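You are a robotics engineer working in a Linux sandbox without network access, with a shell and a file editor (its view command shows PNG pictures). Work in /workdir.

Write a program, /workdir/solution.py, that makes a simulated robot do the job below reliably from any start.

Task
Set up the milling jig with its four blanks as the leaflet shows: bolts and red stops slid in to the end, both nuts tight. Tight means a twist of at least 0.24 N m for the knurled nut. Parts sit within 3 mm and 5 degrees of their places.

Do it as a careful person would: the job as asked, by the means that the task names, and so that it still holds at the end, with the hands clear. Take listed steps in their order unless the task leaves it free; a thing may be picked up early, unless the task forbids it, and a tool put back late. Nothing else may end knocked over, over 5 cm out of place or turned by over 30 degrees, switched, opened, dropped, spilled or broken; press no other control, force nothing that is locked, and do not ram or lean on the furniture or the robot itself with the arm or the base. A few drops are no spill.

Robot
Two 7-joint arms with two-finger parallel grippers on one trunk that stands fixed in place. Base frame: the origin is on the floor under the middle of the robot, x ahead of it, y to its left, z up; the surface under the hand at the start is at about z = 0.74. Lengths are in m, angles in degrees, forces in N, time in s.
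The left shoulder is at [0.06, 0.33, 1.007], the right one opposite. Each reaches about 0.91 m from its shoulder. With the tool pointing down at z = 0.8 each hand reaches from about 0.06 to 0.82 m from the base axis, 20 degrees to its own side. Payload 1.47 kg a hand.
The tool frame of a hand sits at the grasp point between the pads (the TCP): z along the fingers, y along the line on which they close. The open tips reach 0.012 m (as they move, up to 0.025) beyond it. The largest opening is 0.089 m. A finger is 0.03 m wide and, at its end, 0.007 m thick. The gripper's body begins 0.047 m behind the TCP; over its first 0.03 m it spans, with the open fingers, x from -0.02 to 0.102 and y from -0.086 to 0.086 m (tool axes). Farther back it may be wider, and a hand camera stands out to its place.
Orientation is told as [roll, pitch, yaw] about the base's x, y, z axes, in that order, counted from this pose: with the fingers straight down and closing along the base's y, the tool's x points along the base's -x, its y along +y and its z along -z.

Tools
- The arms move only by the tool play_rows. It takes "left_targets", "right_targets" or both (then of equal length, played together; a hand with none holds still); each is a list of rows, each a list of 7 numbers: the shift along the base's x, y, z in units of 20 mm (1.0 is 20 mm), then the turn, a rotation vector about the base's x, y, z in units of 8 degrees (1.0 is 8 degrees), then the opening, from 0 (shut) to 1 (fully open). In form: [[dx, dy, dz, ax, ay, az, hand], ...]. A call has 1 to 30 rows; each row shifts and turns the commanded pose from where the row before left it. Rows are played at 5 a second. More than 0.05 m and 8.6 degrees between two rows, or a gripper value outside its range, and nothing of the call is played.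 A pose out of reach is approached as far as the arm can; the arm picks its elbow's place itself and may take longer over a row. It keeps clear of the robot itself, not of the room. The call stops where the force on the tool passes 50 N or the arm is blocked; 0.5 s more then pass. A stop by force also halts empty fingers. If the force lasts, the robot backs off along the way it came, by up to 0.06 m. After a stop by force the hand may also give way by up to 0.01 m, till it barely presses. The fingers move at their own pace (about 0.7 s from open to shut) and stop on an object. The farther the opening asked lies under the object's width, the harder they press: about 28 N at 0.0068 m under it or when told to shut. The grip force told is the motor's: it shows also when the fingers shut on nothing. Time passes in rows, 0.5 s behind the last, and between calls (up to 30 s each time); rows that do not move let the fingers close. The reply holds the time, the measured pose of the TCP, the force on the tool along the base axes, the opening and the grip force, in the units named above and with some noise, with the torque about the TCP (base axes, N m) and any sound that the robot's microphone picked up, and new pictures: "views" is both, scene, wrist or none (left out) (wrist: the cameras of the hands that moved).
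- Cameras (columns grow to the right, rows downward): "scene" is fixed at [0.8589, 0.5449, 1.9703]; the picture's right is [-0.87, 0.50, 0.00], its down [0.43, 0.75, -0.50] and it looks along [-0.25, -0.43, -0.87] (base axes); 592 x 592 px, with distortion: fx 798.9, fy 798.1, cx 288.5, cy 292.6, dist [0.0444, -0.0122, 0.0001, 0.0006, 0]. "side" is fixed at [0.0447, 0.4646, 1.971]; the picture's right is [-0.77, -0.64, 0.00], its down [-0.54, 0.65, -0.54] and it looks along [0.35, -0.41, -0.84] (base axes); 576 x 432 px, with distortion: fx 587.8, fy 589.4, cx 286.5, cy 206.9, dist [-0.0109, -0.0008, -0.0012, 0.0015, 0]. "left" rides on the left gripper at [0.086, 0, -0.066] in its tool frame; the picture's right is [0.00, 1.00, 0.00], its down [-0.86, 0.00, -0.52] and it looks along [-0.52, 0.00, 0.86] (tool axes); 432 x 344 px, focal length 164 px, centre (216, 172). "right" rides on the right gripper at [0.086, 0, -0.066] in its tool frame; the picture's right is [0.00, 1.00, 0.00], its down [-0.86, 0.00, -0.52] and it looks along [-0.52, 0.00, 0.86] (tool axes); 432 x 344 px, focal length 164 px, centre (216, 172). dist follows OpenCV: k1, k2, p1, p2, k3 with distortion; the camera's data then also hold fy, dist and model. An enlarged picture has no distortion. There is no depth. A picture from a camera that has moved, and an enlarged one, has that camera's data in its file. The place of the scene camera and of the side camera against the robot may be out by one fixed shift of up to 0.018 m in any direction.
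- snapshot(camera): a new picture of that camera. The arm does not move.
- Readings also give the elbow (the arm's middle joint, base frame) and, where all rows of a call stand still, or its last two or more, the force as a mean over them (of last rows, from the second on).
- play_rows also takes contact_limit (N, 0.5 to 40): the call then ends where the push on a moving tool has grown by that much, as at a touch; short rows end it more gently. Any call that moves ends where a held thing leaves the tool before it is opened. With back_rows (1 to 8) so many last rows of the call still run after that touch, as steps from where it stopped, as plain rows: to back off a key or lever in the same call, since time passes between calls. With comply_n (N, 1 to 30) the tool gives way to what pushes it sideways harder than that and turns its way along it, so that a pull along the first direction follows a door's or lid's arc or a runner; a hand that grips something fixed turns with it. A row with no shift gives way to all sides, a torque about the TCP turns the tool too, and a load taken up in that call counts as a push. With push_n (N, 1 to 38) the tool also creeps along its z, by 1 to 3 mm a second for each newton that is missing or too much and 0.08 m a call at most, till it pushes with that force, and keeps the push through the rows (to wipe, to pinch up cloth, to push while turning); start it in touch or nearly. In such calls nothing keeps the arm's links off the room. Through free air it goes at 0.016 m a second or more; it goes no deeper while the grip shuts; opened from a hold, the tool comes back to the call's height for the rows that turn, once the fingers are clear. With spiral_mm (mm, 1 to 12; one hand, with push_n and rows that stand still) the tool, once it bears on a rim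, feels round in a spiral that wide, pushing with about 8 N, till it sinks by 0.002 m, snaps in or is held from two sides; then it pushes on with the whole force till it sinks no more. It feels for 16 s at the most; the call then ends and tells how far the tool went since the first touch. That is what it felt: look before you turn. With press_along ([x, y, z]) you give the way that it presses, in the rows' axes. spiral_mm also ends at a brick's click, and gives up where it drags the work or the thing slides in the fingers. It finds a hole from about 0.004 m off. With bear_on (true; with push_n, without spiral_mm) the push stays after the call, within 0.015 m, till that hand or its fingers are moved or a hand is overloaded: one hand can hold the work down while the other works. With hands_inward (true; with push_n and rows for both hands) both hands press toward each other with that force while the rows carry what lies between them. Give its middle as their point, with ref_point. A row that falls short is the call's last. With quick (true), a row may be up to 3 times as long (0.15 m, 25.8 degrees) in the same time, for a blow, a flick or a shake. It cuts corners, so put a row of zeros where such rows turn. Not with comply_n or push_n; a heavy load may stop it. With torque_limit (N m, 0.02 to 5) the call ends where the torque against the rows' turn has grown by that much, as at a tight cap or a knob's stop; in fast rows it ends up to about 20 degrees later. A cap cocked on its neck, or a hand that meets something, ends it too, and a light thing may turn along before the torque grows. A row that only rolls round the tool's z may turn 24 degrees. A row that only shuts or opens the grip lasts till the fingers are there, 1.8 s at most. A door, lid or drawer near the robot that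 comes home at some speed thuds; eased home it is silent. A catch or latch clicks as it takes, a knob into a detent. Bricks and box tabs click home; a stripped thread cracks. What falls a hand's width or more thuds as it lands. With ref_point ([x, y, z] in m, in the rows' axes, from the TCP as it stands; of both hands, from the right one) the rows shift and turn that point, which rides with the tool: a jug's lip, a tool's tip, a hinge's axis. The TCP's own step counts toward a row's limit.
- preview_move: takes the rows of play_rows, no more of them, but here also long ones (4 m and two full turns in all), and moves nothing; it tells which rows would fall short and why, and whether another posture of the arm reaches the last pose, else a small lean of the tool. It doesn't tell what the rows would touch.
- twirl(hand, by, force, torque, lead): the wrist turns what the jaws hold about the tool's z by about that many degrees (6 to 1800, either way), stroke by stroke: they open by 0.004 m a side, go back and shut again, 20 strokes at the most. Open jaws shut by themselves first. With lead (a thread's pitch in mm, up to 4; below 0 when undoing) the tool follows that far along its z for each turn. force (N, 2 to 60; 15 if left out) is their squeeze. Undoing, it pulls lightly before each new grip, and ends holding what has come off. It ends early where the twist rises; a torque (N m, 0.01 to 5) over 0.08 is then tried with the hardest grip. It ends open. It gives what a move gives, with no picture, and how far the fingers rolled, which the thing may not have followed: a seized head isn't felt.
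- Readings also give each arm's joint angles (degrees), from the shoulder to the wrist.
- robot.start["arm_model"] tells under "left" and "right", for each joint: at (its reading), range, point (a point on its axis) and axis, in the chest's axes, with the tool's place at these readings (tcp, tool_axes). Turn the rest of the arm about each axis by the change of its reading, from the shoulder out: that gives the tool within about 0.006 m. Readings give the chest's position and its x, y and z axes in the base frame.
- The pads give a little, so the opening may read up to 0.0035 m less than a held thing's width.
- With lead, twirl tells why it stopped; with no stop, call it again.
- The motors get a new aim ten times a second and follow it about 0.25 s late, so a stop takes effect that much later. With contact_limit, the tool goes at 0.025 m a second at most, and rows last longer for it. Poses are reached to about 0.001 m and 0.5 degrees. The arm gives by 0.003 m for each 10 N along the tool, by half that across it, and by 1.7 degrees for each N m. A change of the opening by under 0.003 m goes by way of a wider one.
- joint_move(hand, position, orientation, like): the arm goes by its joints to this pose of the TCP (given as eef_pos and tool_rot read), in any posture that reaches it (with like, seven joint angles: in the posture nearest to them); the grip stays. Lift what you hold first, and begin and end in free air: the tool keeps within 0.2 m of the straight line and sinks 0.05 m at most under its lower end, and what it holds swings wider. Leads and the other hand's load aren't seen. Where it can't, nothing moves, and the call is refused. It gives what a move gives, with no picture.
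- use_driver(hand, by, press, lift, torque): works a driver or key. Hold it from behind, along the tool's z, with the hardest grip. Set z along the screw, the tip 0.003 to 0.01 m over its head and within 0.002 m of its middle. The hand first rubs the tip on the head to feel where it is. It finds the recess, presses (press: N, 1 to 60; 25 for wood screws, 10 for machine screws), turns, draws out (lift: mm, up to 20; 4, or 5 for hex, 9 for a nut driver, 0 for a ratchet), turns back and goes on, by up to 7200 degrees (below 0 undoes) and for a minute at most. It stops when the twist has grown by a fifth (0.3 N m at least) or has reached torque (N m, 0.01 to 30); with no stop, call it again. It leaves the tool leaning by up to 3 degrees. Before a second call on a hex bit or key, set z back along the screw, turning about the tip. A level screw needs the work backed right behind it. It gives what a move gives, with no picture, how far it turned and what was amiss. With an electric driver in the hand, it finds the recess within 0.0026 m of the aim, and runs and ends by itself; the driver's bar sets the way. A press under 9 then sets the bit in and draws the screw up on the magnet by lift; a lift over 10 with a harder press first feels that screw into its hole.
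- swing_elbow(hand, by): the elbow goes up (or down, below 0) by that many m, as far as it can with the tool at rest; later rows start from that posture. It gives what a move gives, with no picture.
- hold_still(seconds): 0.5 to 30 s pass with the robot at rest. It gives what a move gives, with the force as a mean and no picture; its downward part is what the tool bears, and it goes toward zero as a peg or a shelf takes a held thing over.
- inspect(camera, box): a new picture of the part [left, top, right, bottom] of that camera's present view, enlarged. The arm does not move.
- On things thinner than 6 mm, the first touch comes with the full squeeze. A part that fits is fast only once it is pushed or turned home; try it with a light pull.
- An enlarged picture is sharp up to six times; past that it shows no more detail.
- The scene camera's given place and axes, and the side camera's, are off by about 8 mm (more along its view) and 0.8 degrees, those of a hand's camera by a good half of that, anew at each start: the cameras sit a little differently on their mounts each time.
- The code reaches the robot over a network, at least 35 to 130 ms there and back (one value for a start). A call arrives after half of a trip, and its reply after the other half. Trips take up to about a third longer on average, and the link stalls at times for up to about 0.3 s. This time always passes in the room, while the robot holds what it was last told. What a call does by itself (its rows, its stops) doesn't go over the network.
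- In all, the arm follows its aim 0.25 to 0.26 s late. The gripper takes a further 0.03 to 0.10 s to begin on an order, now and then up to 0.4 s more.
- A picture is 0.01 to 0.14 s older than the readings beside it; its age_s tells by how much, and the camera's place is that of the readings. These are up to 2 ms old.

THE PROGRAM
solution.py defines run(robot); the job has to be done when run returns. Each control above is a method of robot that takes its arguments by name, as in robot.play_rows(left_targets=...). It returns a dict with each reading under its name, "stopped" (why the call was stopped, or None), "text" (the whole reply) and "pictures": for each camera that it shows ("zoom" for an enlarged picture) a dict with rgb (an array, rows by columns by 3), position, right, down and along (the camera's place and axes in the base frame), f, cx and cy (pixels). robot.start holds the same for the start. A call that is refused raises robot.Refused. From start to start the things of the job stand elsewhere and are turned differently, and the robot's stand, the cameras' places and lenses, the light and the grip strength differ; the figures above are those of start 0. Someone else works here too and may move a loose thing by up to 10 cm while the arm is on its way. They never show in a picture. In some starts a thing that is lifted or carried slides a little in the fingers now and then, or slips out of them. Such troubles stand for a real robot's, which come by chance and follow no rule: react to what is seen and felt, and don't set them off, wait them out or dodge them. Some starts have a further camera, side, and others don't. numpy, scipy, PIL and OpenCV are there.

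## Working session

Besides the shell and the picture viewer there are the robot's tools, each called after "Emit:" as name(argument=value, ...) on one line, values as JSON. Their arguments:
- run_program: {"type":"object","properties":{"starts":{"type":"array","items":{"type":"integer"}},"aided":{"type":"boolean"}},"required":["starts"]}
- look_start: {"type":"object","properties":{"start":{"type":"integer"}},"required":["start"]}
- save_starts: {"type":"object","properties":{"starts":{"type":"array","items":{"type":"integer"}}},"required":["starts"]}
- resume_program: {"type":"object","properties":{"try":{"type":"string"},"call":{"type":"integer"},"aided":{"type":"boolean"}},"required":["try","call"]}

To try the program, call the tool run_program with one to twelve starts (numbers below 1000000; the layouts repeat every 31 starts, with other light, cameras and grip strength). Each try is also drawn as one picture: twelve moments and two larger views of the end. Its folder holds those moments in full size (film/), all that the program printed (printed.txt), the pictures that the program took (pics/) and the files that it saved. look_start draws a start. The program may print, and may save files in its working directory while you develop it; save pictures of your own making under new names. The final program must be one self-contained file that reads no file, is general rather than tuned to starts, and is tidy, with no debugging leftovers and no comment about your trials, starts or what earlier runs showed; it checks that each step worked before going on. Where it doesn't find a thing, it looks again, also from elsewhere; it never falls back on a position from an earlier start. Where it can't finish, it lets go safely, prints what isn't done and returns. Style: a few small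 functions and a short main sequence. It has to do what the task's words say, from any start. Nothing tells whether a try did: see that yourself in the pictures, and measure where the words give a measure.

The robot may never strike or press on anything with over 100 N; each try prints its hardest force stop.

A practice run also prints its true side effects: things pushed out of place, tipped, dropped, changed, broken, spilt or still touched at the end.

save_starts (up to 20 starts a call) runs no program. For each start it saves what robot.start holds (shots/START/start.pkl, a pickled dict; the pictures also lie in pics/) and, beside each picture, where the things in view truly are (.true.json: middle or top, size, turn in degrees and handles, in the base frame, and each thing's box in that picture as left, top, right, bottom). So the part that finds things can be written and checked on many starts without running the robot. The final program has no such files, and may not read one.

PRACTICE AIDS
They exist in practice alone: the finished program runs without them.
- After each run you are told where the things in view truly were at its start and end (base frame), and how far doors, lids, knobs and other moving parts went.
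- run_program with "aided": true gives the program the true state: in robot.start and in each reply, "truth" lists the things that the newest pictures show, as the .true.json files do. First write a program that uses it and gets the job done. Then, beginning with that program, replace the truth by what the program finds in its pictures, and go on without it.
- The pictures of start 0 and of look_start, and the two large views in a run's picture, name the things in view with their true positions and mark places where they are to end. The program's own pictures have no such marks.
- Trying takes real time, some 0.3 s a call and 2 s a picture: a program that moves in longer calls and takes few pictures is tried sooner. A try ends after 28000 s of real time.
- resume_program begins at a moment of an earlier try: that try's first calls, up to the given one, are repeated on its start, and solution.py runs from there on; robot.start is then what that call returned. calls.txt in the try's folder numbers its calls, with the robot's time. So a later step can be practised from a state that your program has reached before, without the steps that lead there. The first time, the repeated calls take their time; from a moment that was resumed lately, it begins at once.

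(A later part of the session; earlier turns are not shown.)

```bash
cd /workdir && cat src/e_plan.py
```

```text
# ---------------------------------------------------------------- planning

GAP = 0.005         # air between each finger and a part before the grip
CRUISE = 0.145      # all but the leaflet is lower than this
HANG = 0.027        # of the empty fingers under the TCP
AMPLE = 0.007       # more room than this is no better
STYLES = sorted(product((0, 12, 24, 36), (0, -0.005, 0.005, -0.01, 0.01)),
                key=lambda style: style[0] / 12000 + abs(style[1]) / 5)       # lean, and shift along the pads
LEANS = -30, -21, -12, 0, 15, 30, 45, 60, 69                                  # of the hand at a toppled part
BITES = sorted((abs(shift) / 8 + (0.008 - depth) / 3, shift, depth)           # cost, that shift, and depth
               for shift, depth in product((0, -0.006, 0.006, -0.011, 0.011), (0.008, 0.005, 0.0025)))


@dataclass(eq=False)
class Seat(Thing):
    """A part where it is to end, and the pose at which the last, straight part of its way begins."""
    entry: np.ndarray

    @property
    def path(self):
        shares = spaced(0, 1, 0.25) if apart(self.pose, self.entry) > 0.01 else [1]
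        return [self.entry + share * (self.pose - self.entry) for share in shares]


@dataclass
class Plan:
    merit: float
    room: float
    arm: Arm
    part: Thing
    grasp: np.ndarray       # the tool in the part's frame
    width: float
    seat: Seat
    turn: float = 0.0       # of the part in its seat

    @property
    def tool(self):
        return self.part.pose @ self.grasp

    def hover(self, margin):
        """The tool drawn up along its pads, till its fingertips are so far over the part."""
        rise = self.part.skin[:, 2].max() - lowest(self.tool, self.width)[0] + margin
        way = UP - self.tool[:3, 1] * self.tool[2, 1]
        return at(*way * rise / way[2]) @ self.tool


def seats(jig):
    """The seats in the order of the leaflet."""
    def slid(shape, x, y, half):
        return Seat(shape, jig @ at(x, y, APRON), jig @ at(MOUTH - half - 0.005, y, APRON))

    def lowered(shape, x, y, z, rim, yaw=0):
        return Seat(shape, jig @ at(x, y, z, yaw), jig @ at(x, y, rim + 0.004, yaw))

    return ([slid(BOLT, 0, y, 0.014) for y in SLOTS] + [slid(STOP, -0.0365, y, 0.0225) for y in SLOTS]
            + [lowered(PIN, PIN_HOLE, 0, APRON, PLATE)]
            + [lowered(LINER, 0, y, APRON, PLATE) for y in BORES]
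            + [lowered(BLANK, 0, y, APRON, 0.054) for y in BORES]
            + [lowered(CLAMP, 0, y, 0.082, 0.12, 90) for y in SLOTS]
            + [lowered(WASHER, 0, y, 0.096, 0.12) for y in SLOTS]
            + [lowered(NUT, 0, y, 0.104, 0.12) for y in SLOTS])


def grasps(shape, lean, shift):
    """For each turn of the hand about a part: the tool in the part's frame, and the part's width."""
    x, z = shape.grip
    height = max(z, 0.001 + 0.015 * np.sin(np.radians(lean)))
    if height + shift * np.tan(np.radians(lean)) > z + 0.0025:
        return {}
    turns = range(0, 360, 90 if len(shape.widths) > 1 else 10)
    widths = {turn: shape.widths[turn // 90 % len(shape.widths)] for turn in turns}
    return {turn: (at(x, 0, height, turn) @ tool_at(shift, 0, 0, 0, lean) @ at(z=-tip_depth(width)), width)
            for turn, width in widths.items()}


@cache
def hand_bounds(width):
    fingers = finger(width)
    low, high = (np.array([getattr(box, end) for box in fingers + HAND]) for end in ("low", "high"))
    high[:len(fingers), 1] += GAP
    return low.T[..., None], high.T[..., None]


def lowest(tool, width):
    """The height of the lowest corner of each of the hand's boxes, the fingertips first."""
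    low, high = (bounds[..., 0].T * tool[2, :3] for bounds in hand_bounds(width))
    return tool[2, 3] + np.minimum(low, high) @ [1, 0, 1] - abs(high[:, 1])


def clearance(tool, width, points):
    """How near the hand comes to those points that are not under its fingertips."""
    local = tool[:3, :3].T @ (points[points[:, 2] > lowest(tool, width)[0] - 0.001] - tool[:3, 3]).T
    local[1] = abs(local[1])
    local = local[:, None, (local[1] < 0.09) & (local[0] > -0.07) & (local[0] < 0.12)]
    low, high = hand_bounds(width)
    return np.maximum(low - local, local - high).max(0).min(initial=1.0)


def overhead(tool, hang):
    """The pose above this one in which all that hangs so far under the tool clears the parts."""
    return raised(tool, max(0, TABLE + CRUISE + hang - tool[2, 3]))


def in_front(tool, jig):
    """This pose, drawn back from the leaflet."""
    return at(x=min(0, jig[0, 3] + 0.08 - tool[0, 3])) @ tool


def obstacles(bench, pose, *but, reach=0.06):
    points = np.vstack([thing.skin for thing in bench.things(*but)])
    return points[norm(points[:, :2] - pose[:2, 3], axis=1) < reach + 1.5 * (points[:, 2] - TABLE)]


def room(bench, arm, poses, grasp, width, points):
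    """The least room of an arm that comes down to the first of a part's poses and goes through the rest."""
    tools = [pose @ grasp for pose in poses]
    above = overhead(tools[0], (tools[0] - poses[0])[2, 3])
    tools.append(in_front(above, bench.jig))
    if any(arm.slack(tool) < 0.006 for tool in (above, tools[0], *tools[-2:])):
        return -1.0
    return min(AMPLE, *(clearance(tool, width, points) for tool in tools)) - 0.0045 * arm.has_failed(tools[0])


def best_plan(bench, parts, seat=None, styles=STYLES, but=None):
    """The best way to take one of these parts, and to bring it to the seat if one is given."""
    shape, best, least_cost = parts[0].shape, Plan(-1, -1, *[None] * 6), 1
    points = {thing: obstacles(bench, thing.pose, thing, but) for thing in parts + [seat] if thing}
    for lean, shift in styles:
        cost, options = lean / 12000 + abs(shift) / 5, grasps(shape, lean, shift)
        if AMPLE - cost <= best.room - least_cost:
            break
        for arm in bench.arms:
            def ways(thing, poses):
                rooms = {turn: room(bench, arm, poses, *option, points[thing]) for turn, option in options.items()}
                return [(turn, value, arm.winding(poses[0] @ options[turn][0]))
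                        for turn, value in rooms.items() if value > -1]

            puts = ways(seat, seat.path) if seat else [(0, AMPLE, 180)]
            takes = [(part, *way) for part in parts if puts for way in ways(part, [part.pose])]
            waking = 0.0005 * (apart(arm.pose, arm.home) < 0.02)
            for (part, a, take, first), (b, put, last) in product(takes, puts):
                turning = abs(first - 180) + abs(last - 180) / 2 + abs(first - last)
                crossing = max(0, -arm.side * part.pose[1, 3] - 0.1)
                merit = min(take, put) - cost - turning / 500000 - crossing / 200 - waking
                if merit > best.merit and not (seat and shape.period and (b - a) % shape.period):
                    best, least_cost = Plan(merit, min(take, put), arm, part, *options[a], seat, b - a), cost
    return best


def free_spots(bench, part, near):
    """Places on the table with room around them, the nearest first."""
    others = KDTree(np.vstack([thing.skin[:, :2] for thing in bench.things(part)]))
    spots = [at(*bench.jig[:2, 3] + place) for place in product(spaced(-0.29, -0.01, 0.04), spaced(-0.48, 0.48, 0.04))]
    return sorted((spot for spot in spots if others.query(spot[:2, 3])[0] > 0.07), key=lambda spot: apart(spot, near))


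def plan_aside(bench, part, seat=None):
    """A way to set a part down on a free spot, from which it can then go to the seat if one is given."""
    if part.toppled:
        return None
    enough, best = min(0.005, best_plan(bench, [part]).room - 0.001), None
    for spot in free_spots(bench, part, at(0.45, (part.pose[1, 3] + (seat or part).pose[1, 3]) / 4))[:40]:
        for turn in range(0, part.shape.period or 1, 30):
            pose = spot @ at(z=TABLE, yaw=turn)
            if seat and best_plan(bench, [Thing(part.shape, pose)], seat, STYLES[:1], but=part).room < 0.002:
                continue
            plan = best_plan(bench, [part], Seat(part.shape, pose, raised(pose, 0.006)), but=part)
            best = plan if best is None or plan.merit > best.merit else best
            if best.room >= enough:
                return best
    return best


def reaches(bench, arm, *tools):
    """Whether an arm would get down to each of these poses in turn, and up again."""
    ways = [(in_front(overhead(tool, HANG), bench.jig), overhead(tool, HANG)) for tool in tools]
    return arm.manages(*(pose for tool, (front, over) in zip(tools, ways) for pose in (front, over, tool, over, front)))


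def placings(bench, plan, rest):
    """The plan with its part set down in this way, for each of the nearest free spots at which the hand has room."""
    def has_room(pose):
        return room(bench, plan.arm, [pose], plan.grasp, plan.width, points) > 0.004

    points = np.vstack([thing.skin for thing in bench.things(plan.part)])
    spots = free_spots(bench, plan.part, at(0.45, plan.part.pose[1, 3] * 0.8))[:60:3]
    poses = (spot @ at(yaw=turn) @ rest for spot, turn in product(spots, sorted(range(-180, 180, 45), key=abs)))
    if lowest(rest @ plan.grasp, plan.width).min() > TABLE - 0.002:
        for pose in islice(filter(has_room, poses), 24):
            yield replace(plan, seat=Seat(plan.part.shape, pose, raised(pose, 0.006)))


def plan_release(bench):
    """A way to set the load down on a free spot: upright, or else as it hangs."""
    arm, shape = bench.arm, bench.arm.load.shape
    plan = Plan(0, 0, arm, Thing(shape, arm.pose @ arm.load.pose), inv(arm.load.pose), arm.width, None)
    for turned in (at(yaw=angles(plan.part.pose)[0]), plan.part.pose):
        for placing in placings(bench, plan, shape.resting(turned)):
            if reaches(bench, arm, placing.seat.pose @ plan.grasp):
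                return placing
    raise Trouble(f"there is no free spot for the {shape.name}")


def pinches(part):
    """Lines along which the fingers can close on a toppled part, the best first: point, direction and width."""
    shape, up = part.shape, part.pose[2, :3]
    x, z = shape.grip
    lines = [line for solid in shape.solids for line in solid.pinches(up)] + [((x, 0, z), UP, shape.height)]
    lines.sort(key=lambda line: norm(np.array([x, 0, z + 0.008]) - line[0]) + abs(up @ line[1]) / 30)
    return [(apply(part.pose, point if way is not UP else [x, 0, width / 2]), part.pose[:3, :3] @ way, width)
            for point, way, width in lines if abs(up @ way) < 0.6 and width + 2 * GAP < FULL_OPENING]


def turns_to_rest(part, frame, rising):
    """Turns about the y of this frame after which a part can be set down: nearer to upright, or else as it lies."""
    x, y, z = part.pose[:3, 2] @ frame[:3, :3]
    shape, lean = part.shape, np.degrees(np.arctan2(x, z))
    if abs(y) > 0.7:
        return [] if rising else [0]
    if not rising:
        return [min((side * tilt(rest.pose) - lean for rest in shape.rests for side in (1, -1)), key=abs)]
    goal = 90 if abs(lean) > 125 else shape.settles if abs(lean) > 60 else 0
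    return {goal - lean, -goal - lean}


def lying_grasps(part, point, way, rising):
    """Poses of the fingertips that pinch a toppled part along this line, each with how the part is to rest."""
    for x, y, z in (way, -way):
        yaw = np.degrees(np.arctan2(-x, y))
        frame = at(*point, yaw, roll=np.degrees(np.arcsin(z)))
        for turn in turns_to_rest(part, frame, rising):
            rest = part.shape.resting(at(yaw=yaw, pitch=turn) @ inv(frame) @ part.pose)
            yield from ((frame @ tool_at(0, 0, 0, 0, lean), rest) for lean in LEANS)


def best_bite(bench, arm, part, tips, width, rest, points):
    """The best plan to take a part with the fingertips at or a little beside this pose."""
    best = Plan(-1, -1, *[None] * 6)
    for cost, shift, depth in BITES:
        tool = tips @ at(shift, 0, depth - tip_depth(width))
        grasp = inv(part.pose) @ tool
        cost += max(tilt(tool @ DOWN), tilt(rest @ grasp @ DOWN)) / 30000 + abs(arm.winding(tool) - 180) / 100000
        if AMPLE - cost <= best.merit or arm.slack(tool) < 0:
            break
        if (min(*lowest(tool, width), *lowest(rest @ grasp, width)) > TABLE + 0.0008
                and clearance(tool, width + 0.004, part.skin) > 0.0012):
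            space = room(bench, arm, [part.pose], grasp, width, points)
            best = max(best, Plan(space - cost, space, arm, part, grasp, width, None), key=lambda plan: plan.merit)
    return best


def lying_plans(bench, part, pinch, rising, least, suits=lambda pose: True):
    """Ways with this much room to pinch a toppled part and to set it down, turned toward upright or not."""
    (point, way, width), points = pinch, obstacles(bench, part.pose, part, reach=0.3)
    plans = [(best_bite(bench, arm, part, tips, width, rest, points), rest)
             for (tips, rest), arm in product(lying_grasps(part, point, way, rising), bench.arms)]
    for plan, rest in sorted(plans, key=lambda pair: -pair[0].merit)[:6]:
        if plan.room > least and reaches(bench, plan.arm, plan.tool):
            for placing in placings(bench, plan, rest):
                if suits(placing.seat.pose) and reaches(bench, plan.arm, plan.tool, placing.seat.pose @ plan.grasp):
                    yield placing


def plan_righting(bench, part, least):
    """A way to stand a toppled part up, or else to lay it where that can be done; None if there is none."""
    def suits(pose):
        laid = Thing(part.shape, pose)
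        return any(any(lying_plans(without, laid, pinch, True, 0.003)) for pinch in pinches(laid)[:2])

    without = bench.imagined(other for other in bench.loose if other is not part)
    for pinch in pinches(part):
        for plan in chain(lying_plans(bench, part, pinch, True, least),
                          lying_plans(bench, part, pinch, False, least, suits)):
            return plan


def plan_clearing(bench, part):
    """A way to set aside a standing part that keeps the hands from a toppled one."""
    standing = [other for other in bench.loose if not other.toppled]
    plan = standing and plan_righting(bench.imagined(set(bench.loose) - set(standing)), part, 0.003)
    if plan:
        aside = plan_aside(bench, min(standing, key=lambda other: clearance(plan.tool, plan.width, other.skin)))
        return aside if aside and aside.room > -0.003 else None


def plan_recovery(bench, part):
    return plan_righting(bench, part, 0.003) or plan_clearing(bench, part) or plan_righting(bench, part, -0.002)


def must_go_first(bench, seat, part):
    """A loose part that stands in the way to a seat, or that can't be taken once the seat is filled."""
    way = KDTree(Thing(seat.shape, seat.entry).skin)
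    now, later = bench.imagined([]), bench.imagined([], [seat])
    for other in bench.loose:
        high = other.skin[other.skin[:, 2] > seat.entry[2, 3] + 0.001]
        if other is part or other.toppled or apart(other.pose, seat.pose) > 0.16:
            continue
        if len(high) and way.query(high)[0].min() < 0.015:
            return other
        left = best_plan(later, [other]).room
        if left < 0.003 and left < best_plan(now, [other]).room - 0.001:
            return other


def detours(bench, parts, seat, styles):
    """Moves that may make more room, each with the room that it has and makes."""
    easiest = best_plan(bench, parts)
    if easiest.arm:
        yield plan_aside(bench, easiest.part, seat), AMPLE
    for other in bench.loose:
        if other not in parts and any(apart(other.pose, thing.pose) < 0.13 for thing in parts + [seat]):
            rest = bench.imagined(part for part in bench.loose if part is not other)
            made = max(best_plan(rest, parts, seat, styles).room,
                       best_plan(rest, parts).room if easiest.room < 0.003 else -1)
            if made > easiest.room + 0.001 or easiest.room >= 0.003:
                yield plan_aside(bench, other), made


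def next_plan(bench, seat):
    """The next move toward filling a seat: straight there, or first onto a free spot."""
    parts = [part for part in bench.loose if part.shape is seat.shape and not part.toppled]
    if not parts:
        raise Trouble(f"no {seat.shape.name} stands ready")
    styles = STYLES[:1] if seat.shape is NUT else STYLES
    plan = best_plan(bench, parts, seat, styles)
    first = must_go_first(bench, seat, plan.part)
    if first:
        plan = plan_aside(bench, first, seat if first in parts else None) or plan
    elif plan.room < 0.003:
        best = plan.room + 0.001
        for detour, made in detours(bench, parts, seat, styles):
            if detour and min(detour.room, made) > best:
                plan, best = detour, min(detour.room, made) + 0.001
            if best > 0.004:
                break
    if plan.room < -0.003:
        raise Trouble(f"no hand gets at a {seat.shape.name}")
    return plan
```

```bash
cd /workdir && cat src/f_act.py
```

```text
# ---------------------------------------------------------------- handling

TORQUES = np.linspace(0.335, 0.265, 8)      # N m, for a nut; less each time, as a weak grip slips
PITCH = 1.5         # mm, of its thread
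THREAD = 0.008      # a nut stands this far over its seat where its thread begins


def clear_over(arm, pose):
    """The pose above this one in which the fingers and their load clear the parts."""
    return overhead(pose, max(HANG, -(arm.load.skin @ pose[2, :3]).min() if arm.load else 0))


def travel(bench, goal):
    """Go up, over and down to a pose, passing in front of the leaflet."""
    arm = bench.arm
    up, over = clear_over(arm, arm.pose), clear_over(arm, goal)
    stops = [arm.pose]
    for pose in (up, in_front(up, bench.jig), in_front(over, bench.jig), over):
        if norm(pose - stops[-1]) > 0.004:
            stops.append(pose)
    if len(stops) > 1:
        arm.move(*stops[1:])
    arm.reach(over)
    arm.reach(goal)


def call_on(bench, arm):
    """Send the other arm home, and give this one a good posture."""
    if bench.arm is not arm:
        send_home(bench)
        bench.arm = arm
    if abs(arm.read("joint angles")[2]) > 50:
        level = tool_at(*in_front(arm.pose, bench.jig)[:3, 3], angles(arm.pose @ DOWN)[0])
        arm.move(overhead(arm.pose, 0.1), overhead(level, 0.1))
        if arm.pose[2, 3] > TABLE + CRUISE + 0.09:
            arm.straighten_elbow()


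def send_home(bench):
    travel(bench, bench.arm.home)
    call_on(bench, bench.arm)


def look_from(bench, spot, winding):
    """Bring a hand over a spot of the table, or as near to it as it gets."""
    arm = bench.arm if bench.arm.side * spot[1, 3] > -0.1 else bench.arms[bench.arm.side > 0]
    pose = in_front(tool_at(max(0.34, spot[0, 3]), spot[1, 3], 0.93, arm.bearing(spot) + winding), bench.jig)
    while arm.slack(pose) < 0.015:
        pose = at(*(np.array([0.45, 0.3 * arm.side]) - pose[:2, 3]) * 0.05) @ pose
    call_on(bench, arm)
    travel(bench, pose)


def look_closely(bench, point, radius, windings):
    """Enlarged pictures of a point from these sides."""
    views = []
    for winding in sorted(windings, key=lambda winding: abs(winding - bench.arm.winding(bench.arm.pose))):
        look_from(bench, at(*point), winding)
        views.append(bench.arm.look_at(point, radius))
    return views


def examine(bench, thing, gone=()):
    """Look closely at a sighted part, and note it; the answer is whether it is there."""
    views = look_closely(bench, thing.middle, max(0.06, 0.85 * thing.shape.height), (100, 260))
    score, thing = recognise(views, thing, bench.things(*gone))
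    return score > 0.4 and bench.note(thing, gone)


def rummage(bench, point):
    """Look near a point for missing parts that lie or lean on other things, and confirm them from new sides."""
    views = look_closely(bench, point, 0.085, (100, 180, 260))
    for shape in filter(bench.missing, PARTS):
        known = bench.things()
        part = Thing(shape, locate_anyhow(views, shape, point, known))
        log("   rummage", shape.name, point, part.middle, round(tilt(part.pose)), [quality([v], shape, part.pose, known) for v in views])  # DBG
        if bench.could_hold(part) and worst_quality(views, part, known) > 0.3:
            more = look_closely(bench, part.middle, 0.07, (140, 220))
            part.pose = refine(views + more, shape, part.pose, np.eye(6), known)
            log("   rummage again", part.middle, round(tilt(part.pose)), [quality([v], shape, part.pose, known) for v in views + more])  # DBG
            for view in views + more: dump("rummage_" + shape.name, view, (shape, part.pose, known))  # DBG
            if worst_quality(more, part, known) > (0.36 if shape is BOLT else 0.45):
                log("   found", shape.name, "astray")  # DBG
                bench.loose.append(part)


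def scan(bench):
    """Look from where the hand is for parts that are missing, or no longer where they were."""
    def wanted(shape):
        return bench.missing(shape) or any(part.shape is shape for part in gone)

    view = bench.arm.look()
    gone = [part for part in bench.loose if bench.has_gone(part, view)]
    log2("   gone", [(part.shape.name, part.pose[:2, 3]) for part in gone])  # DBG
    for shape in filter(wanted, PARTS):
        hints, tried = [hint for rest in shape.rests for hint in sightings([view], rest, bench.things(*gone))], []
        for _, thing in sorted(hints, key=lambda hint: -hint[0]):
            fresh = bench.is_free(thing, gone) and all(norm(thing.middle - other) > 0.03 for other in tried)
            if fresh and wanted(shape) and len(tried) < 3:
                tried.append(thing.middle)
                examine(bench, thing, gone)


def measure(bench, part, flips=(0,)):
    """Look closely at a part that rests on something; the answer is its pose, or None."""
    view = bench.arm.look_at(part.middle, max(0.04, 0.7 * part.shape.height))
    others = bench.things(part)
    turns = [a + b for a in flips for b in range(-12, 13, 4)] if len(part.turns(6)) > 1 else [0]
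    pose, score = locate([view], part.shape, part.pose, 0.01 if tilt(part.pose) > 20 else 0.006, turns, others)
    log("   measure", part.shape.name, (pose - part.pose)[:3, 3] * 1000, angles(inv(part.pose) @ pose)[0], score)  # DBG
    dump("measure_" + part.shape.name, view, (part.shape, pose, others))  # DBG
    return pose if score > 0.35 else None


def approach(bench, plan):
    """Bring the open fingers over a part, and make sure that it and its neighbours are as planned."""
    arm, part, before = plan.arm, plan.part, plan.part.pose
    call_on(bench, arm)
    arm.asked = plan.width + 2 * GAP - max(0, 0.003 - plan.room)
    travel(bench, clear_over(arm, plan.tool))
    scan(bench)
    if norm(part.pose - before) > 0.004:
        raise Trouble(f"a {part.shape.name} has been moved")
    call_on(bench, arm)
    travel(bench, clear_over(arm, plan.tool))
    if room(bench, arm, [before], plan.grasp, plan.width, obstacles(bench, before, part)) < plan.room - 0.003:
        raise Trouble(f"something new stands beside a {part.shape.name}")
    arm.move(plan.hover(0.02))
    pose = measure(bench, part, (0, 180) if part.shape is STOP else (0,))
    if pose is None:
        bench.loose.remove(part)
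        raise Trouble(f"a {part.shape.name} is no longer where it was")
    part.pose = pose
    space = room(bench, arm, [pose], plan.grasp, plan.width, obstacles(bench, pose, part))
    if norm(twist_between(before, pose)[3:]) > 0.5 or space < min(0.002, plan.room - 0.002):
        raise Trouble(f"the way to a {part.shape.name} is not as planned")


def grasp_part(plan):
    """Come down around a part and shut the fingers on it; a washer is so low that they go down to the table."""
    arm, part, name, tool = plan.arm, plan.part, plan.part.shape.name, plan.tool
    arm.reach(plan.hover(0.004))
    arm.feel(arm.way_to(raised(tool, -0.006 if part.shape is WASHER else 0)), 3)
    if arm.way_to(tool)[2] < -0.003:
        raise arm.failure(tool, f"met something on the way to a {name}")
    arm.grip(0)
    if abs(arm.opening - plan.width + 0.001) > 0.0035:
        raise arm.failure(tool, f"missed a {name}")
    held = inv(arm.pose) @ part.pose
    arm.load, arm.width = Thing(part.shape, at(y=-(held @ plan.grasp)[1, 3]) @ held), plan.width


def take(bench, plan):
    approach(bench, plan)
    grasp_part(plan)
    bench.loose.remove(plan.part)


def check_load(arm, view):
    """Measure how the load sits in the fingers: as it was taken, slid along them, or also tilted."""
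    shape, tool = arm.load.shape, arm.pose
    x, y, z = tool[:3, :3].T
    expected, pads, none = tool @ arm.load.pose, tool @ at(z=tip_depth(arm.width) - 0.008), np.zeros(3)
    spun = [expected @ at(yaw=turn) for turn in (range(-24, 25, 12) if shape is BOLT else [0])]
    slid = [pose @ at(z=-by) for pose in spun for by in ((0, 0.024, 0.048) if shape is BOLT else [0])]
    tilted = [pads @ at(pitch=angle) @ inv(pads) @ pose for pose in slid for angle in range(-24, 25, 4)]
    twists = [np.r_[x, none], np.r_[y, none]] + [np.r_[none, expected[:3, 2]]] * bool(shape.period)
    fits = []
    for doubt, guesses, axes, span, more in ((0, spun, [x, y], 0.002, []),
                                             (0.05, slid, [x, UP], 0.014, [np.r_[UP, none]]),
                                             (0.12, tilted, [x, z], 0.014, [np.r_[z, none], np.r_[none, y]])):
        for guess in search([view], shape, guesses, axes, span, 0.001):
            pose = refine([view], shape, guess, np.array(twists + more))
            sideways = abs(x @ (pose @ inv(expected) @ pads - pads)[:3, 3])
            fits.append((quality([view], shape, pose) - doubt - 0.1 * ramp(sideways, 0.001, 0.003), pose))
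            log2("      fit", doubt, (inv(tool) @ (pose - expected))[:3, 3] * 1000, angles(inv(expected) @ pose), fits[-1][0])  # DBG
    score, pose = max(fits, key=lambda fit: fit[0])
    log("   hold", shape.name, (inv(tool) @ (pose - expected))[:3, 3] * 1000, angles(inv(expected) @ pose), [max(f[0] for f in part) for part in np.array_split(np.array(fits, object), [min(3, len(spun)), 2 * min(3, len(spun))])])  # DBG
    dump("hold_" + shape.name, view, (shape, pose), (shape, expected))  # DBG
    if score < 0.2:
        raise Trouble(f"a {shape.name} isn't seen in the fingers")
    arm.load.pose = inv(tool) @ pose


def sight(bench, seat):
    """Measure the load and its seat in one picture; the answer is how far the seat lies from where it was thought."""
    arm = bench.arm
    load = Thing(arm.load.shape, arm.pose @ arm.load.pose)
    view = arm.look_at((load.middle + seat.entry[:3, 3]) / 2 - 0.01 * UP, 0.07)
    check_load(arm, view)
    load.pose = arm.pose @ arm.load.pose
    others = bench.things()[1:] + [load]
    jig = refine([view], JIG_TOP, bench.jig, SHIFT_AND_TURN, others, reaches=(7, 4, 3, 2))
    shift = jig @ inv(bench.jig) if quality([view], JIG_TOP, jig, others) > 0.5 else np.eye(4)
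    log("   jig", (shift @ seat.entry - seat.entry)[:3, 3] * 1000, angles(shift)[0], quality([view], JIG_TOP, jig, others))  # DBG
    items = [(load.shape, load.pose), (JIG_TOP, jig, others)]  # DBG
    if seat.shape in (CLAMP, WASHER, NUT):
        end = shift @ raised(seat.entry, -0.004)
        pose, score = locate([view], BOLT_END, end, 0.003, others=[load], step=0.0005)
        log("   bolt end", (pose - end)[:3, 3] * 1000, score)  # DBG
        items.append((BOLT_END, pose, [load]))  # DBG
        if score > 0.3:
            shift = pose @ inv(end) @ shift
    dump("sight_" + seat.shape.name, view, *items)  # DBG
    return shift


def slide_in(arm, entry, end):
    """Set the load on the apron and push it along the slot.

    Where it meets the mouth, try beside that, unless it may have been shoved along the fingers.
    """
    arm.move(raised(entry, 0.006))
    if not arm.feel(-0.014 * UP, 2.5):
        return False
    log("   apron", arm.way_to(entry) * -1000)  # DBG
    along = (end - entry)[:3, 3] / apart(entry, end)
    across, press = np.cross(UP, along), -0.0012 * UP
    for sidestep in arm.side * np.array([0.0004, 0.0009, 0, 0.0013, -0.0006]):    # the shoulder joint lags a little
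        arm.regrip(press + across * (arm.way_to(end) @ across + sidestep))
        touched = arm.feel(along * (arm.way_to(end) @ along + 0.006), 7)
        log("   slid to", (arm.pose - end)[:3, 3] * 1000)  # DBG
        if touched and apart(arm.pose, end) < 0.004:
            return True
        shoved = apart(arm.pose, entry) > 0.008
        arm.feel(along * (arm.way_to(entry) @ along) - press, 20)
        if shoved:
            break
    if apart(arm.pose, entry) > 0.004:
        arm.load = None
        raise Trouble("a part is stuck in its slot")
    return False


def lower_in(arm, entry, end):
    """Lower the load into its hole, or over its bolt; where it stays on the rim, aim anew and then feel round."""
    for attempt in range(4):
        if attempt == 0:
            arm.move(entry)
        elif attempt == 2:
            arm.move(at(*(end - arm.pose)[:2, 3] * 0.6) @ entry)
        elif attempt == 3:
            arm.play([arm.row()] * 2, push_n=12, spiral_mm=3, press_along=[0, 0, -1])
            log("   SPIRAL to", (arm.pose - end)[:3, 3] * 1000)  # DBG
        arm.feel(UP * (arm.way_to(end)[2] - 0.006), 12)
        log("   lowered to", (arm.pose - end)[:3, 3] * 1000)  # DBG
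        if arm.way_to(end)[2] > -0.002:
            return True
    arm.feel(UP * arm.way_to(entry)[2], 20)
    return False


def twirl(arm, by, torque):
    """Turn a nut on its bolt, and the open hand back; the answer is whether the twist rose to this torque."""
    start, arm.load = arm.aim, None
    stopped = arm.call("twirl", hand=arm.name, by=by, force=15, torque=float(torque), lead=PITCH if by > 0 else -PITCH)
    arm.grip(arm.width + 3 * GAP)
    arm.move(start)
    return "torque asked for" in (stopped or "")


def start_nut(arm, entry, end):
    """Set the nut on its bolt and turn it till the thread has taken."""
    if not lower_in(arm, entry, raised(end, THREAD)):
        return False
    twirl(arm, 400, TORQUES[0])
    return True


def let_go(bench):
    arm = bench.arm
    arm.load = None
    arm.grip(arm.width + 2 * GAP)
    arm.move(clear_over(arm, raised(arm.pose, 0.03)))


def mount(bench, plan):
    """Bring the load into its seat."""
    arm, seat, turn = plan.arm, plan.seat, at(yaw=plan.turn)
    fit = {BOLT: slide_in, STOP: slide_in, NUT: start_nut}.get(seat.shape, lower_in)
    for _ in range(3):
        back = at(x=-0.025 if seat.shape is CLAMP else 0)
        travel(bench, raised(seat.entry @ turn @ inv(arm.load.pose) @ back, 0.065 if seat.shape is BOLT else 0.03))
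        shift = sight(bench, seat)
        moved = arm.load.pose @ plan.grasp
        if norm(moved[:3, 3]) > 0.009 or tilt(plan.grasp @ arm.load.pose) > 4:
            raise Trouble(f"a {seat.shape.name} has slid in the fingers")
        if fit(arm, *(shift @ pose @ turn @ inv(arm.load.pose) for pose in (seat.entry, seat.pose))):
            bench.mounted.append(seat)
            return let_go(bench)
    raise Trouble(f"a {seat.shape.name} doesn't go into its place")


def set_down(bench, plan):
    """Set the load down on a free spot."""
    arm, part = plan.arm, Thing(plan.seat.shape, plan.seat.pose @ at(yaw=plan.turn))
    travel(bench, raised(part.pose @ inv(arm.load.pose), 0.035))
    check_load(arm, arm.look_at(apply(arm.pose, arm.load.middle), 0.06))
    end = part.pose @ inv(arm.load.pose)
    arm.move(raised(end, 0.008))
    arm.feel(arm.way_to(raised(end, -0.008)), 4)
    log("   set down", (arm.pose - end)[:3, 3] * 1000)  # DBG
    if arm.way_to(end)[2] < -0.006:
        bench.furniture.append(part)
        raise Trouble(f"something lies where a {part.shape.name} was to be set down")
    let_go(bench)
    if not examine(bench, part):
        raise Trouble(f"a {part.shape.name} isn't where it was set down")


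def reach_for(bench, plan, opening):
    """Bring a hand with this opening just over the place at which a plan takes its part."""
    call_on(bench, plan.arm)
    plan.arm.asked, plan.arm.width = opening, plan.width
    travel(bench, raised(plan.tool, 0.025))
    return plan.arm, plan.tool


def push_home(bench, stop):
    """Push a stop, and the bolt before it, to the end of their slot with the shut fingers."""
    plan = best_plan(bench, [Thing(STOP, stop.pose @ at(-0.033))], but=stop)
    if plan.room < 0:
        raise Trouble("no hand gets at a stop")
    arm, tool = reach_for(bench, plan, 0)
    along = stop.pose[:3, 0]
    if arm.feel(arm.way_to(tool), 3) or not arm.feel(along * 0.025, 8):
        raise Trouble("a stop isn't where it was put")
    log("   pushed", (arm.pose - tool)[:3, 3] * 1000)  # DBG
    arm.move(tool, clear_over(arm, tool))


def turn_nut(bench, nut, by):
    """Undo a nut by so much or, from 0 up, run it down till it is tight, and try the torque once more."""
    plan, tight = best_plan(bench, [nut], styles=STYLES[:1]), 0
    arm, tool = reach_for(bench, plan, plan.width + 2 * GAP)
    arm.move(tool)
    for torque in TORQUES:
        tight += twirl(arm, 120 if tight else by, torque)
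        if tight == 2 or by < 0:
            return let_go(bench)
    raise Trouble("a nut doesn't get tight")


def secure(bench, nut):
    """Tighten a nut with its bolt at the end of the slot; the bolt's head turns a little and shoves the stop."""
    stop = min((seat for seat in bench.mounted if seat.shape is STOP), key=lambda seat: apart(seat.pose, nut.pose))
    for attempt in range(2):
        if attempt:
            turn_nut(bench, nut, -180)
        push_home(bench, stop)
        turn_nut(bench, nut, 1800)
        push_home(bench, stop)
        if sits_right(bench, stop):
            return
    raise Trouble("a stop doesn't stay at the end of its slot")


def misfit(seat, pose):
    """How far a part is from its seat, as a share of what is allowed."""
    turn = abs(angles(inv(seat.pose) @ pose)[0]) if seat.shape is CLAMP else 0
    play = 0.002 if seat.shape in (CLAMP, WASHER) else 0       # they go along with the loose bolt
    return max(apart(seat.pose, pose) / (0.003 + play), turn / 5)


def sits_right(bench, seat):
    """Look whether a part sits right, from further sides if the first leaves a doubt."""
    arm, misfits = bench.arm, []
    for winding in (None, 240, 120):
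        if winding:
            travel(bench, clear_over(arm, tool_at(*seat.pose[:3, 3], winding + arm.bearing(seat.pose))))
        pose = measure(bench, seat)
        if pose is not None:
            misfits.append(misfit(seat, pose))
            if misfits[-1] < 0.75:
                return True
    return bool(misfits) and np.mean(misfits) < 1
```

```bash
cd /workdir && cat src/g_main.py dev/logs.py
```

```text
# ---------------------------------------------------------------- the job

def sweep(arm, x):
    """Wide pictures of an arm's half of the table, looking outward and then inward."""
    views = []
    for yaw, ahead, ys in ((90, 0.61, (0.05, 0.28, 0.5)), (270, 0.45, (0.5, 0.28, 0.05))):
        for y in ys:
            arm.move(tool_at(ahead + x, arm.side * y, 1.0, arm.side * yaw))
            views.append(arm.look())
    return views


def close_ups(arm, jig):
    """Pictures of the jig from three sides."""
    views, point = [], apply(jig, [-0.01, 0.08 * arm.side, PLATE])
    for yaw, lean in ((270, 0), (180, 15), (90, 0)):
        arm.move(aimed(point, arm.side * yaw, lean, 0.215))
        views.append(arm.look_at(point, 0.095))
    return views


def get_bearings(bench, arm):
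    """Find the jig and calibrate an arm's camera on it; the answer is the wide pictures taken."""
    wide, jig = [], bench.jig
    for x in (0, -0.08, 0.05):
        wide += sweep(arm, x)
        arm.bias = np.mean([view.bias for view in wide], axis=0)
        if bench.jig is None:
            jig = find_jig(wide)
        if jig is not None:
            close = close_ups(arm, jig)
            calibrate(arm, close + wide, jig)
            KEEP[arm.name], KEEP["cal" + arm.name] = wide, close  # DBG
            log("calibrated", arm.name, arm.bias * 1000, arm.mount[:3, 3] * 1000, angles(arm.mount), (inv(arm.frame) @ jig)[:3, 3] * 1000, angles(arm.frame), [quality([view], JIG_TOP, jig) for view in close])  # DBG
            arm.move(raised(arm.pose, 0.06))
            if min(quality([view], JIG_TOP, jig) for view in close) > 0.55:
                bench.jig = jig
                return wide
    raise Trouble(f"the {arm.name} camera doesn't find the jig")


def survey(bench):
    """Find the jig and all that stands around it."""
    left, right = bench.arms
    right.move(right.home)
    bench.arm = left
    views = get_bearings(bench, left)
    left.move(left.home)
    bench.arm, right.frame = right, left.frame
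    views += get_bearings(bench, right)
    pickle.dump(({k: [vdict(v) for v in vs] for k, vs in KEEP.items()}, bench.jig), open("views.pkl", "wb"))  # DBG
    bench.furniture = find_furniture(views, bench.jig)
    seen = [sighting for shape in PARTS for sighting in sightings(views, shape.rests[0], bench.things())]
    for _, thing in sorted(seen, key=lambda sighting: -sighting[0]):
        bench.note(thing)
    log("missing", [(s.name, bench.missing(s)) for s in PARTS if bench.missing(s)])  # DBG


def look_around(bench, attempt):
    """Look from one place after another, the nearest first, till no part is missing."""
    here = bench.arm.pose
    spots = [bench.jig @ at(x, y) for x, y in product((-0.22, -0.07, 0.08), spaced(-0.5, 0.5, 0.17))]
    scan(bench)
    for spot in sorted(spots, key=lambda spot: apart(spot, here)):
        if not bench.complete:
            look_from(bench, spot, 120 if attempt % 2 else 240)
            scan(bench)
    for point in bench.nooks(here)[:16]:
        if not bench.complete and attempt < 4:
            rummage(bench, point)
    log("missing", [(s.name, bench.missing(s)) for s in PARTS if bench.missing(s)])  # DBG


def free_hand(bench):
    """Set down what the hand holds, and lift it clear."""
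    arm = bench.arm
    if arm.load:
        set_down(bench, plan_release(bench))
    elif arm.asked == 0:
        arm.grip(min(FULL_OPENING, arm.opening + 2 * GAP))
    arm.move(overhead(arm.pose, 0.06))


def righting(bench):
    """A plan for a toppled part, if there is one; it is made with both arms at home."""
    for part in bench.loose:
        if part.toppled:
            send_home(bench)
            plan = plan_recovery(bench, part)
            if plan:
                return plan


def fill(bench, seat):
    """Bring a part into its seat, setting aside what is in the way."""
    for _ in range(8):
        if seat in bench.mounted:
            break
        save_state(bench)  # DBG
        plan = righting(bench) or next_plan(bench, seat)
        log("PLAN", describe(plan), "" if plan.seat is seat else "ASIDE")  # DBG
        take(bench, plan)
        (mount if plan.seat is seat else set_down)(bench, plan)
    else:
        raise Trouble(f"there is no room for a {seat.shape.name}")
    if seat.shape is NUT:
        secure(bench, seat)
    if not sits_right(bench, seat):
        raise Trouble(f"a {seat.shape.name} doesn't sit right")


def persist(bench, step, *arguments):
    """Do a step; after a trouble, free the hand, look around and try again."""
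    for attempt in range(10):
        try:
            if attempt:
                free_hand(bench)
                look_around(bench, attempt)
            return step(bench, *arguments)
        except Trouble as trouble:
            print(f"Trouble: {trouble}")
            log("TROUBLE", trouble)  # DBG
            last = trouble
            if str(trouble).count("slipped"): dump("slip", bench.arm.look())  # DBG
            if str(trouble).startswith("no ") and attempt > 3: break  # DBG
    raise last


def park(bench):
    """Leave both hands empty and at home."""
    try:
        free_hand(bench)
        send_home(bench)
    except Trouble as trouble:
        print(f"The {bench.arm.name} hand is not at home: {trouble}")


def run(robot):
    bench = Bench(robot)
    try:
        survey(bench)
        for seat in seats(bench.jig):
            persist(bench, fill, seat)
        print("The jig is set up.")
    except Trouble as trouble:
        left = [seat.shape.name for seat in seats(np.eye(4))[len(bench.mounted):]]
        print(f"Not done, as {trouble}. Still to be mounted: {', '.join(left) or 'nothing'}.")
    if bench.jig is not None:
        park(bench)


# ---- dev only
import pickle, time, os
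np.set_printoptions(precision=4, suppress=True, linewidth=200)
LOG = []; T0 = time.time()
CLOCK = [0.0, 0]
def _fmt(a):
    if isinstance(a, (float, np.floating)): return "%.4g" % a
    if isinstance(a, (list, tuple)): return "[" + " ".join(_fmt(x) for x in a) + "]"
    return str(a)
def log2(*a):
    s = "%5.0f %4.0f %4.0f " % (CLOCK[0], time.time() - T0, time.process_time()) + " ".join(_fmt(x) for x in a)
    LOG.append(s)
    if os.environ.get("VERB"): print(s)
    else:
        with open("log.txt", "a") as f: f.write(s + "\n")
def log(*a):
    log2(*a)
    if not os.environ.get("VERB") and os.environ.get("SHOW"): print(LOG[-1])
def log_call(arm, control, options):
    r = arm.reply; CLOCK[0] = r["clock"]
    o = {k: (len(v) if k.endswith("targets") else v) for k, v in options.items() if k not in ("position", "orientation", "like")}
    p = arm.pose
    log2("      .", control, o, (p[:3, 3] * 1000).round(1), angles(p @ DOWN).round(1), "F", arm.read("ft_force"), "M", arm.read("moment"), "o", arm.opening, "j", arm.read("joint angles").round().astype(int), (r["stopped"] or "").replace("the twist at the wrist rose to the torque asked for", "TIGHT").replace("the force on the tool changed by as much as was asked; the commanded pose now lies on the row's line, as far along as the tool got", "TOUCH"))
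    extra = [l for l in r["text"].split("\n") if not l.startswith(("left_", "right_", "clock", "chest", "left joints allow", "right joints allow", "stopped in")) and l.strip()]
    extra = [l for l in extra if not l.startswith(("stopped: the twist",))]
    if extra: log2("        |", " | ".join(extra)[:500])
def draw(v, items, scale=2):
    im = cv2.resize((255 * (v.rgb[..., ::-1] / 255.) ** .7).astype(np.uint8), None, fx=scale, fy=scale, interpolation=cv2.INTER_CUBIC)
    for k, it in enumerate(items):
        for p in v.edges(*it)[1]:
            x, y = ((p + .5) * scale).astype(int); im[y, x] = ((0, 255, 0), (255, 0, 255), (0, 255, 255))[k % 3]
    return im
def vdict(v):
    return dict(arm=v.arm.name, rgb=v.rgb, f=v.f, centre=v.centre, told=v.told, opening=2 * v.fingers[0].low[1], mount=v.arm.mount, frame=v.arm.frame, wood=v.arm.wood)
def dump(tag, v, *items):
    CLOCK[1] += 1
    name = "d%03d_%s" % (CLOCK[1], tag)
    pass
    pickle.dump((vdict(v), [(i[0].name if i[0] not in (JIG_TOP, BOLT_END) else "jig_top" if i[0] is JIG_TOP else "bolt_end", i[1], [(o.shape.name, o.pose) for o in (i[2] if len(i) > 2 else [])]) for i in items]), open(name + ".pkl", "wb"))
    log2("      pic", name)
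KEEP = {}
RESUME = LIMIT = None
def describe(p):
    T = p.part.pose @ p.grasp; G = p.seat.pose @ at(yaw=p.turn) @ p.grasp
    return '%-6s %-5s room %4.1f from %s yaw %4.0f lean %2.0f w %.0f shift %.0f psi %3.0f -> %s yaw %4.0f psi %3.0f' % (p.part.shape.name, p.arm.name, p.room * 1000, p.part.pose[:2, 3].round(3), angles(T @ DOWN)[0], tilt(T @ DOWN), p.width * 1000, 1000 * norm((p.grasp @ at(z=tip_depth(p.width)))[:2, 3] - [p.part.shape.grip[0], 0]), p.arm.winding(T), p.seat.pose[:2, 3].round(3), angles(G @ DOWN)[0], p.arm.winding(G))
def save_state(b):
    t = max(a.reply["clock"] for a in b.arms)
    L = lambda X: [(k.shape.name, k.pose) for k in X]
    pickle.dump((b.jig, L(b.furniture), L(b.loose), L(b.mounted), [(a.mount, a.frame, a.wood, a.asked, a.bias) for a in b.arms]), open("state_%07.1f.pkl" % t, "wb"))
def load_state(b):
    if RESUME is None or b.arms[0].reply["clock"] < 1: return False
    b.jig, F, L, M, A = pickle.loads(RESUME)
    b.furniture, b.loose, b.mounted = ([Thing(globals()[n.upper()], p) for n, p in X] for X in (F, L, M))
    for a, x in zip(b.arms, A): a.mount, a.frame, a.wood, a.asked, a.bias = x
    b.arm = max(b.arms, key=lambda a: apart(a.pose, a.home))
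    return True
_survey, _seats, SKIP = survey, seats, [0]
def survey(bench):
    if load_state(bench): SKIP[0] = len(bench.mounted)
    else: _survey(bench)
def seats(jig):
    return _seats(jig)[SKIP[0]:LIMIT]
```

```bash
cd /workdir && cat dev/t28.py; echo ------; cat dev/t18.py; echo ------; cat dev/t22.py; echo -----; cat dev/t9.py; echo ----; cat dev/load.py; cat dev/ed.py
```

```text
from load import *
part=NUT.rests[3]; point,way,width=pinches(part)[0]
for goal in (90,98,102):
  for depth in (.0025,.005):
    out=[]
    x,y,z=way; yaw=np.degrees(np.arctan2(-x,y)); frame=at(*point,yaw)
    for turn in (goal-180,180-goal):
        rest=NUT.resting(at(yaw=yaw,pitch=turn)@inv(frame)@part.pose)
        for lean in (-36,-30,-25,-21,-12,45,52,56,60,64,69):
            o=[]
            for shift in (0,-.006,.006,-.011,.011):
                tool=frame@tool_at(0,0,0,0,lean)@at(shift,0,depth-tip_depth(width)); g=inv(part.pose)@tool
                o.append((round(1000*(min(*lowest(tool,width),*lowest(rest@g,width))-TABLE),1),shift))
            if max(o)[0]>-1.5: out.append((lean,*map(float,max(o))))
    print(goal,depth,out)
------
"""plan_righting on random drops"""
from load import *
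from t9 import from_state
from scipy.spatial import KDTree
from collections import Counter
rng=np.random.default_rng(int(sys.argv[1])); N=int(sys.argv[2]); only=sys.argv[3:]
runs=sorted(glob.glob('/workdir/runs/020_*'))
res={}
def drop(b,part,rest):
    pts=KDTree(np.vstack([t.skin[:,:2] for t in b.things(part) if t.shape is not LEAFLET]))
    for k in range(200):
        pose=at(*(part.pose[:2,3]+rng.normal(0,.04,2)),0,rng.uniform(0,360))@rest.pose
        t=Thing(part.shape,pose)
        if pts.query(t.skin[:,:2])[0].min()>.001 and t.middle[0]>.29 and apply(inv(b.jig),t.skin)[:,0].max()<(.15 if abs(t.middle[1]-b.jig[1,3])<.24 else .4): return pose
for shape in PARTS:
  if only and shape.name not in only: continue
  for rest in shape.rests[1:]:
    out=[];t0=time.time()
    for n in range(N):
        while True:
            b=from_state(rng.choice(glob.glob(rng.choice(runs)+'/state_*')))
            if len(b.mounted)<19 and S._seats(b.jig)[len(b.mounted)].shape is shape and any(p.shape is shape for p in b.loose): break
        c=[p for p in b.loose if p.shape is shape]; part=c[rng.integers(len(c))]
        part.pose=drop(b,part,rest); steps=''; start=part.pose
        for k in range(6):
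            if not part.toppled: break
            p=plan_recovery(b,part)
            if p is None: steps+='X'; break
            if p.part is not part: steps+='A'; p.part.pose=p.seat.pose@at(yaw=p.turn); continue
            steps+='%s(%.0f>%.0f r%.0f)'%('U' if tilt(p.seat.pose)<tilt(part.pose)-1 else 'm',tilt(p.tool@DOWN),tilt(p.seat.pose@p.grasp@DOWN),p.room*1000)
            part.pose=p.seat.pose
            if 0<tilt(part.pose)<shape.settles+1: part.pose=at(*part.middle[:2],TABLE)
        if part.toppled: steps+=str(((Thing(shape,start).middle-b.jig[:3,3])[:2]).round(2))
        out.append(steps)
    print(shape.name,round(tilt(rest.pose)),'fail',sum('[' in s for s in out),'/',N,'%.1fs'%((time.time()-t0)/N),'\n   ','  '.join(out),flush=True)
------
"""recovery plans for the dead ends of the chaos run"""
from show import *
from t9 import from_state
import re,os
for r in sys.argv[1:]:
    D=f'/workdir/runs/{r}'; b=from_state(sorted(glob.glob(D+'/state*'))[-1])
    cache=f'/workdir/dev/lost_{r}.pkl'
    if not os.path.exists(cache):
        lost=[np.array(m.split(),float) for m in re.findall(r'=== LOST \w+ \w+ \[([^\]]*)\]',open(D+'/log.txt').read())]
        F=[f for f in sorted(glob.glob(D+'/d*_lost_*.pkl')) if 'wide' not in f]; out=[]
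        for k,c in enumerate(lost):
            V=[loadd(f)[0] for f in F[3*k:3*k+3]]; shape=getattr(S,F[3*k].split('_')[-1][:-4].upper())
            if b.missing(shape): out.append((shape.name,locate_anyhow(V,shape,c,b.things())))
        pickle.dump(out,open(cache,'wb'))
    b.loose+=[Thing(getattr(S,n.upper()),p) for n,p in pickle.load(open(cache,'rb'))]
    for k in range(7):
        T=[p for p in b.loose if p.toppled]
        for part in T:
            t=time.time(); p=plan_recovery(b,part)
            print(r,part.shape.name,apply(inv(b.jig),part.middle).round(3),'tilt %.0f'%tilt(part.pose),'->',p and (describe(p),'at',apply(p.grasp,[0,0,tip_depth(p.width)]).round(3),'tilt %.0f'%tilt(p.seat.pose),'lean %.0f'%tilt(p.seat.pose@p.grasp@DOWN)),'%.0fs'%(time.time()-t),flush=True)
            if p:
                p.part.pose=p.seat.pose@at(yaw=p.turn)
                if 0<tilt(p.part.pose)<p.part.shape.settles+1: p.part.pose=at(*p.part.middle[:2],TABLE)
                break
        else: break
-----
from load import *
import os
def simulate(b,verbose=True):
    n=0;worst=1;t0=time.time()
    for seat in seats(b.jig)[len(b.mounted):]:
        for k in range(6):
            t=time.time()
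            try: p=next_plan(b,seat)
            except Trouble as e: print('TROUBLE',e); return None
            n+=1
            worst=min(worst,p.room)
            if verbose or p.room<.003: print(describe(p),'' if p.seat is seat else 'ASIDE','%.1fs'%(time.time()-t))
            p.part.pose=p.seat.pose@at(yaw=p.turn)
            if p.seat is seat: b.loose.remove(p.part); b.mounted.append(seat); break
        else: print('LOOP'); return
    print('moves',n,'worst %.1f'%(worst*1000),'time %.0f'%(time.time()-t0)); return worst
def from_state(f):
    b=Bench(FakeRobot()); b.jig,F,L,M,A=pickle.load(open(f,'rb'))
    b.furniture,b.loose,b.mounted=([Thing(getattr(S,n.upper()),p) for n,p in X] for X in(F,L,M))
    return b
if __name__=='__main__':
  for f in sys.argv[1:]:
    if 'state' in f: b=from_state(f)
    else:
      b=Bench(FakeRobot()); b.jig,F,L=pickle.load(open(f,'rb'))
      b.furniture,b.loose=([Thing(getattr(S,n.upper()),p) for n,p in X] for X in(F,L))
    simulate(b)
----
import sys,pickle,json,glob,numpy as np,cv2,time
import types
S=types.ModuleType('S'); sys.modules['S']=S
src=''.join(open(f).read() for f in sorted(glob.glob('/workdir/src/[a-h]_*.py')))+open('/workdir/dev/logs.py').read()
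exec(compile(src,'/workdir/_all.py','exec'),S.__dict__); open('/workdir/_all.py','w').write(src)
from S import *
np.set_printoptions(precision=4,suppress=True,linewidth=160)
class FakeRobot:
    class Refused(Exception): pass
    def preview_move(self,**k): return {'text':'ok'}
    start={f'{n}_{k}':v for n in('left','right') for k,v in(('opening',.089),('eef_pos',[.4,0,1]),('tool_rot',[0,0,0]),('joint angles',[0,0,0,90,0,70,-150]))}
def mkview(d,arm,wide,opening=.089):
    v=View.__new__(View); v.arm=arm
    for k in('rgb','f','centre','told'): setattr(v,k,d[k])
    v.fingers=finger(d.get('opening',opening))+[PALM]
    sm=cv2.GaussianBlur(v.rgb.astype(np.float32),(0,0),.7)
    if wide: arm.wood=wood_colour(sm,arm.wood)
    v.image=sm/arm.wood; v.fields={}
    return v
def load(run):
    V,jig=pickle.load(open(glob.glob(f'/workdir/runs/{run}/views.pkl')[0],'rb'))
    b=Bench(FakeRobot()); arms={a.name:a for a in b.arms}
    return {k:[mkview(d,arms[d['arm']],not k.startswith('cal')) for d in vs] for k,vs in V.items()},b,arms
def truth(start):
    out={}
    for f in glob.glob(f'/workdir/shots/{start}/pics/*.true.json'):
        for t in json.load(open(f))['things']: out[(t['name'],tuple(t['centre']))]=t
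    return list(out.values())
sys.path.insert(0,'/workdir/dev')
from mont import mont
def sub(f,a,b,n=1):
    f='/workdir/'+f; s=open(f).read(); assert s.count(a)>=1,(f,a); open(f,'w').write(s.replace(a,b) if n==0 else s.replace(a,b,n))
def between(f,a,b,new):
    f='/workdir/'+f; s=open(f).read(); i=s.index(a); j=s.index(b,i) if b else len(s); open(f,'w').write(s[:i]+new+s[j:])
```

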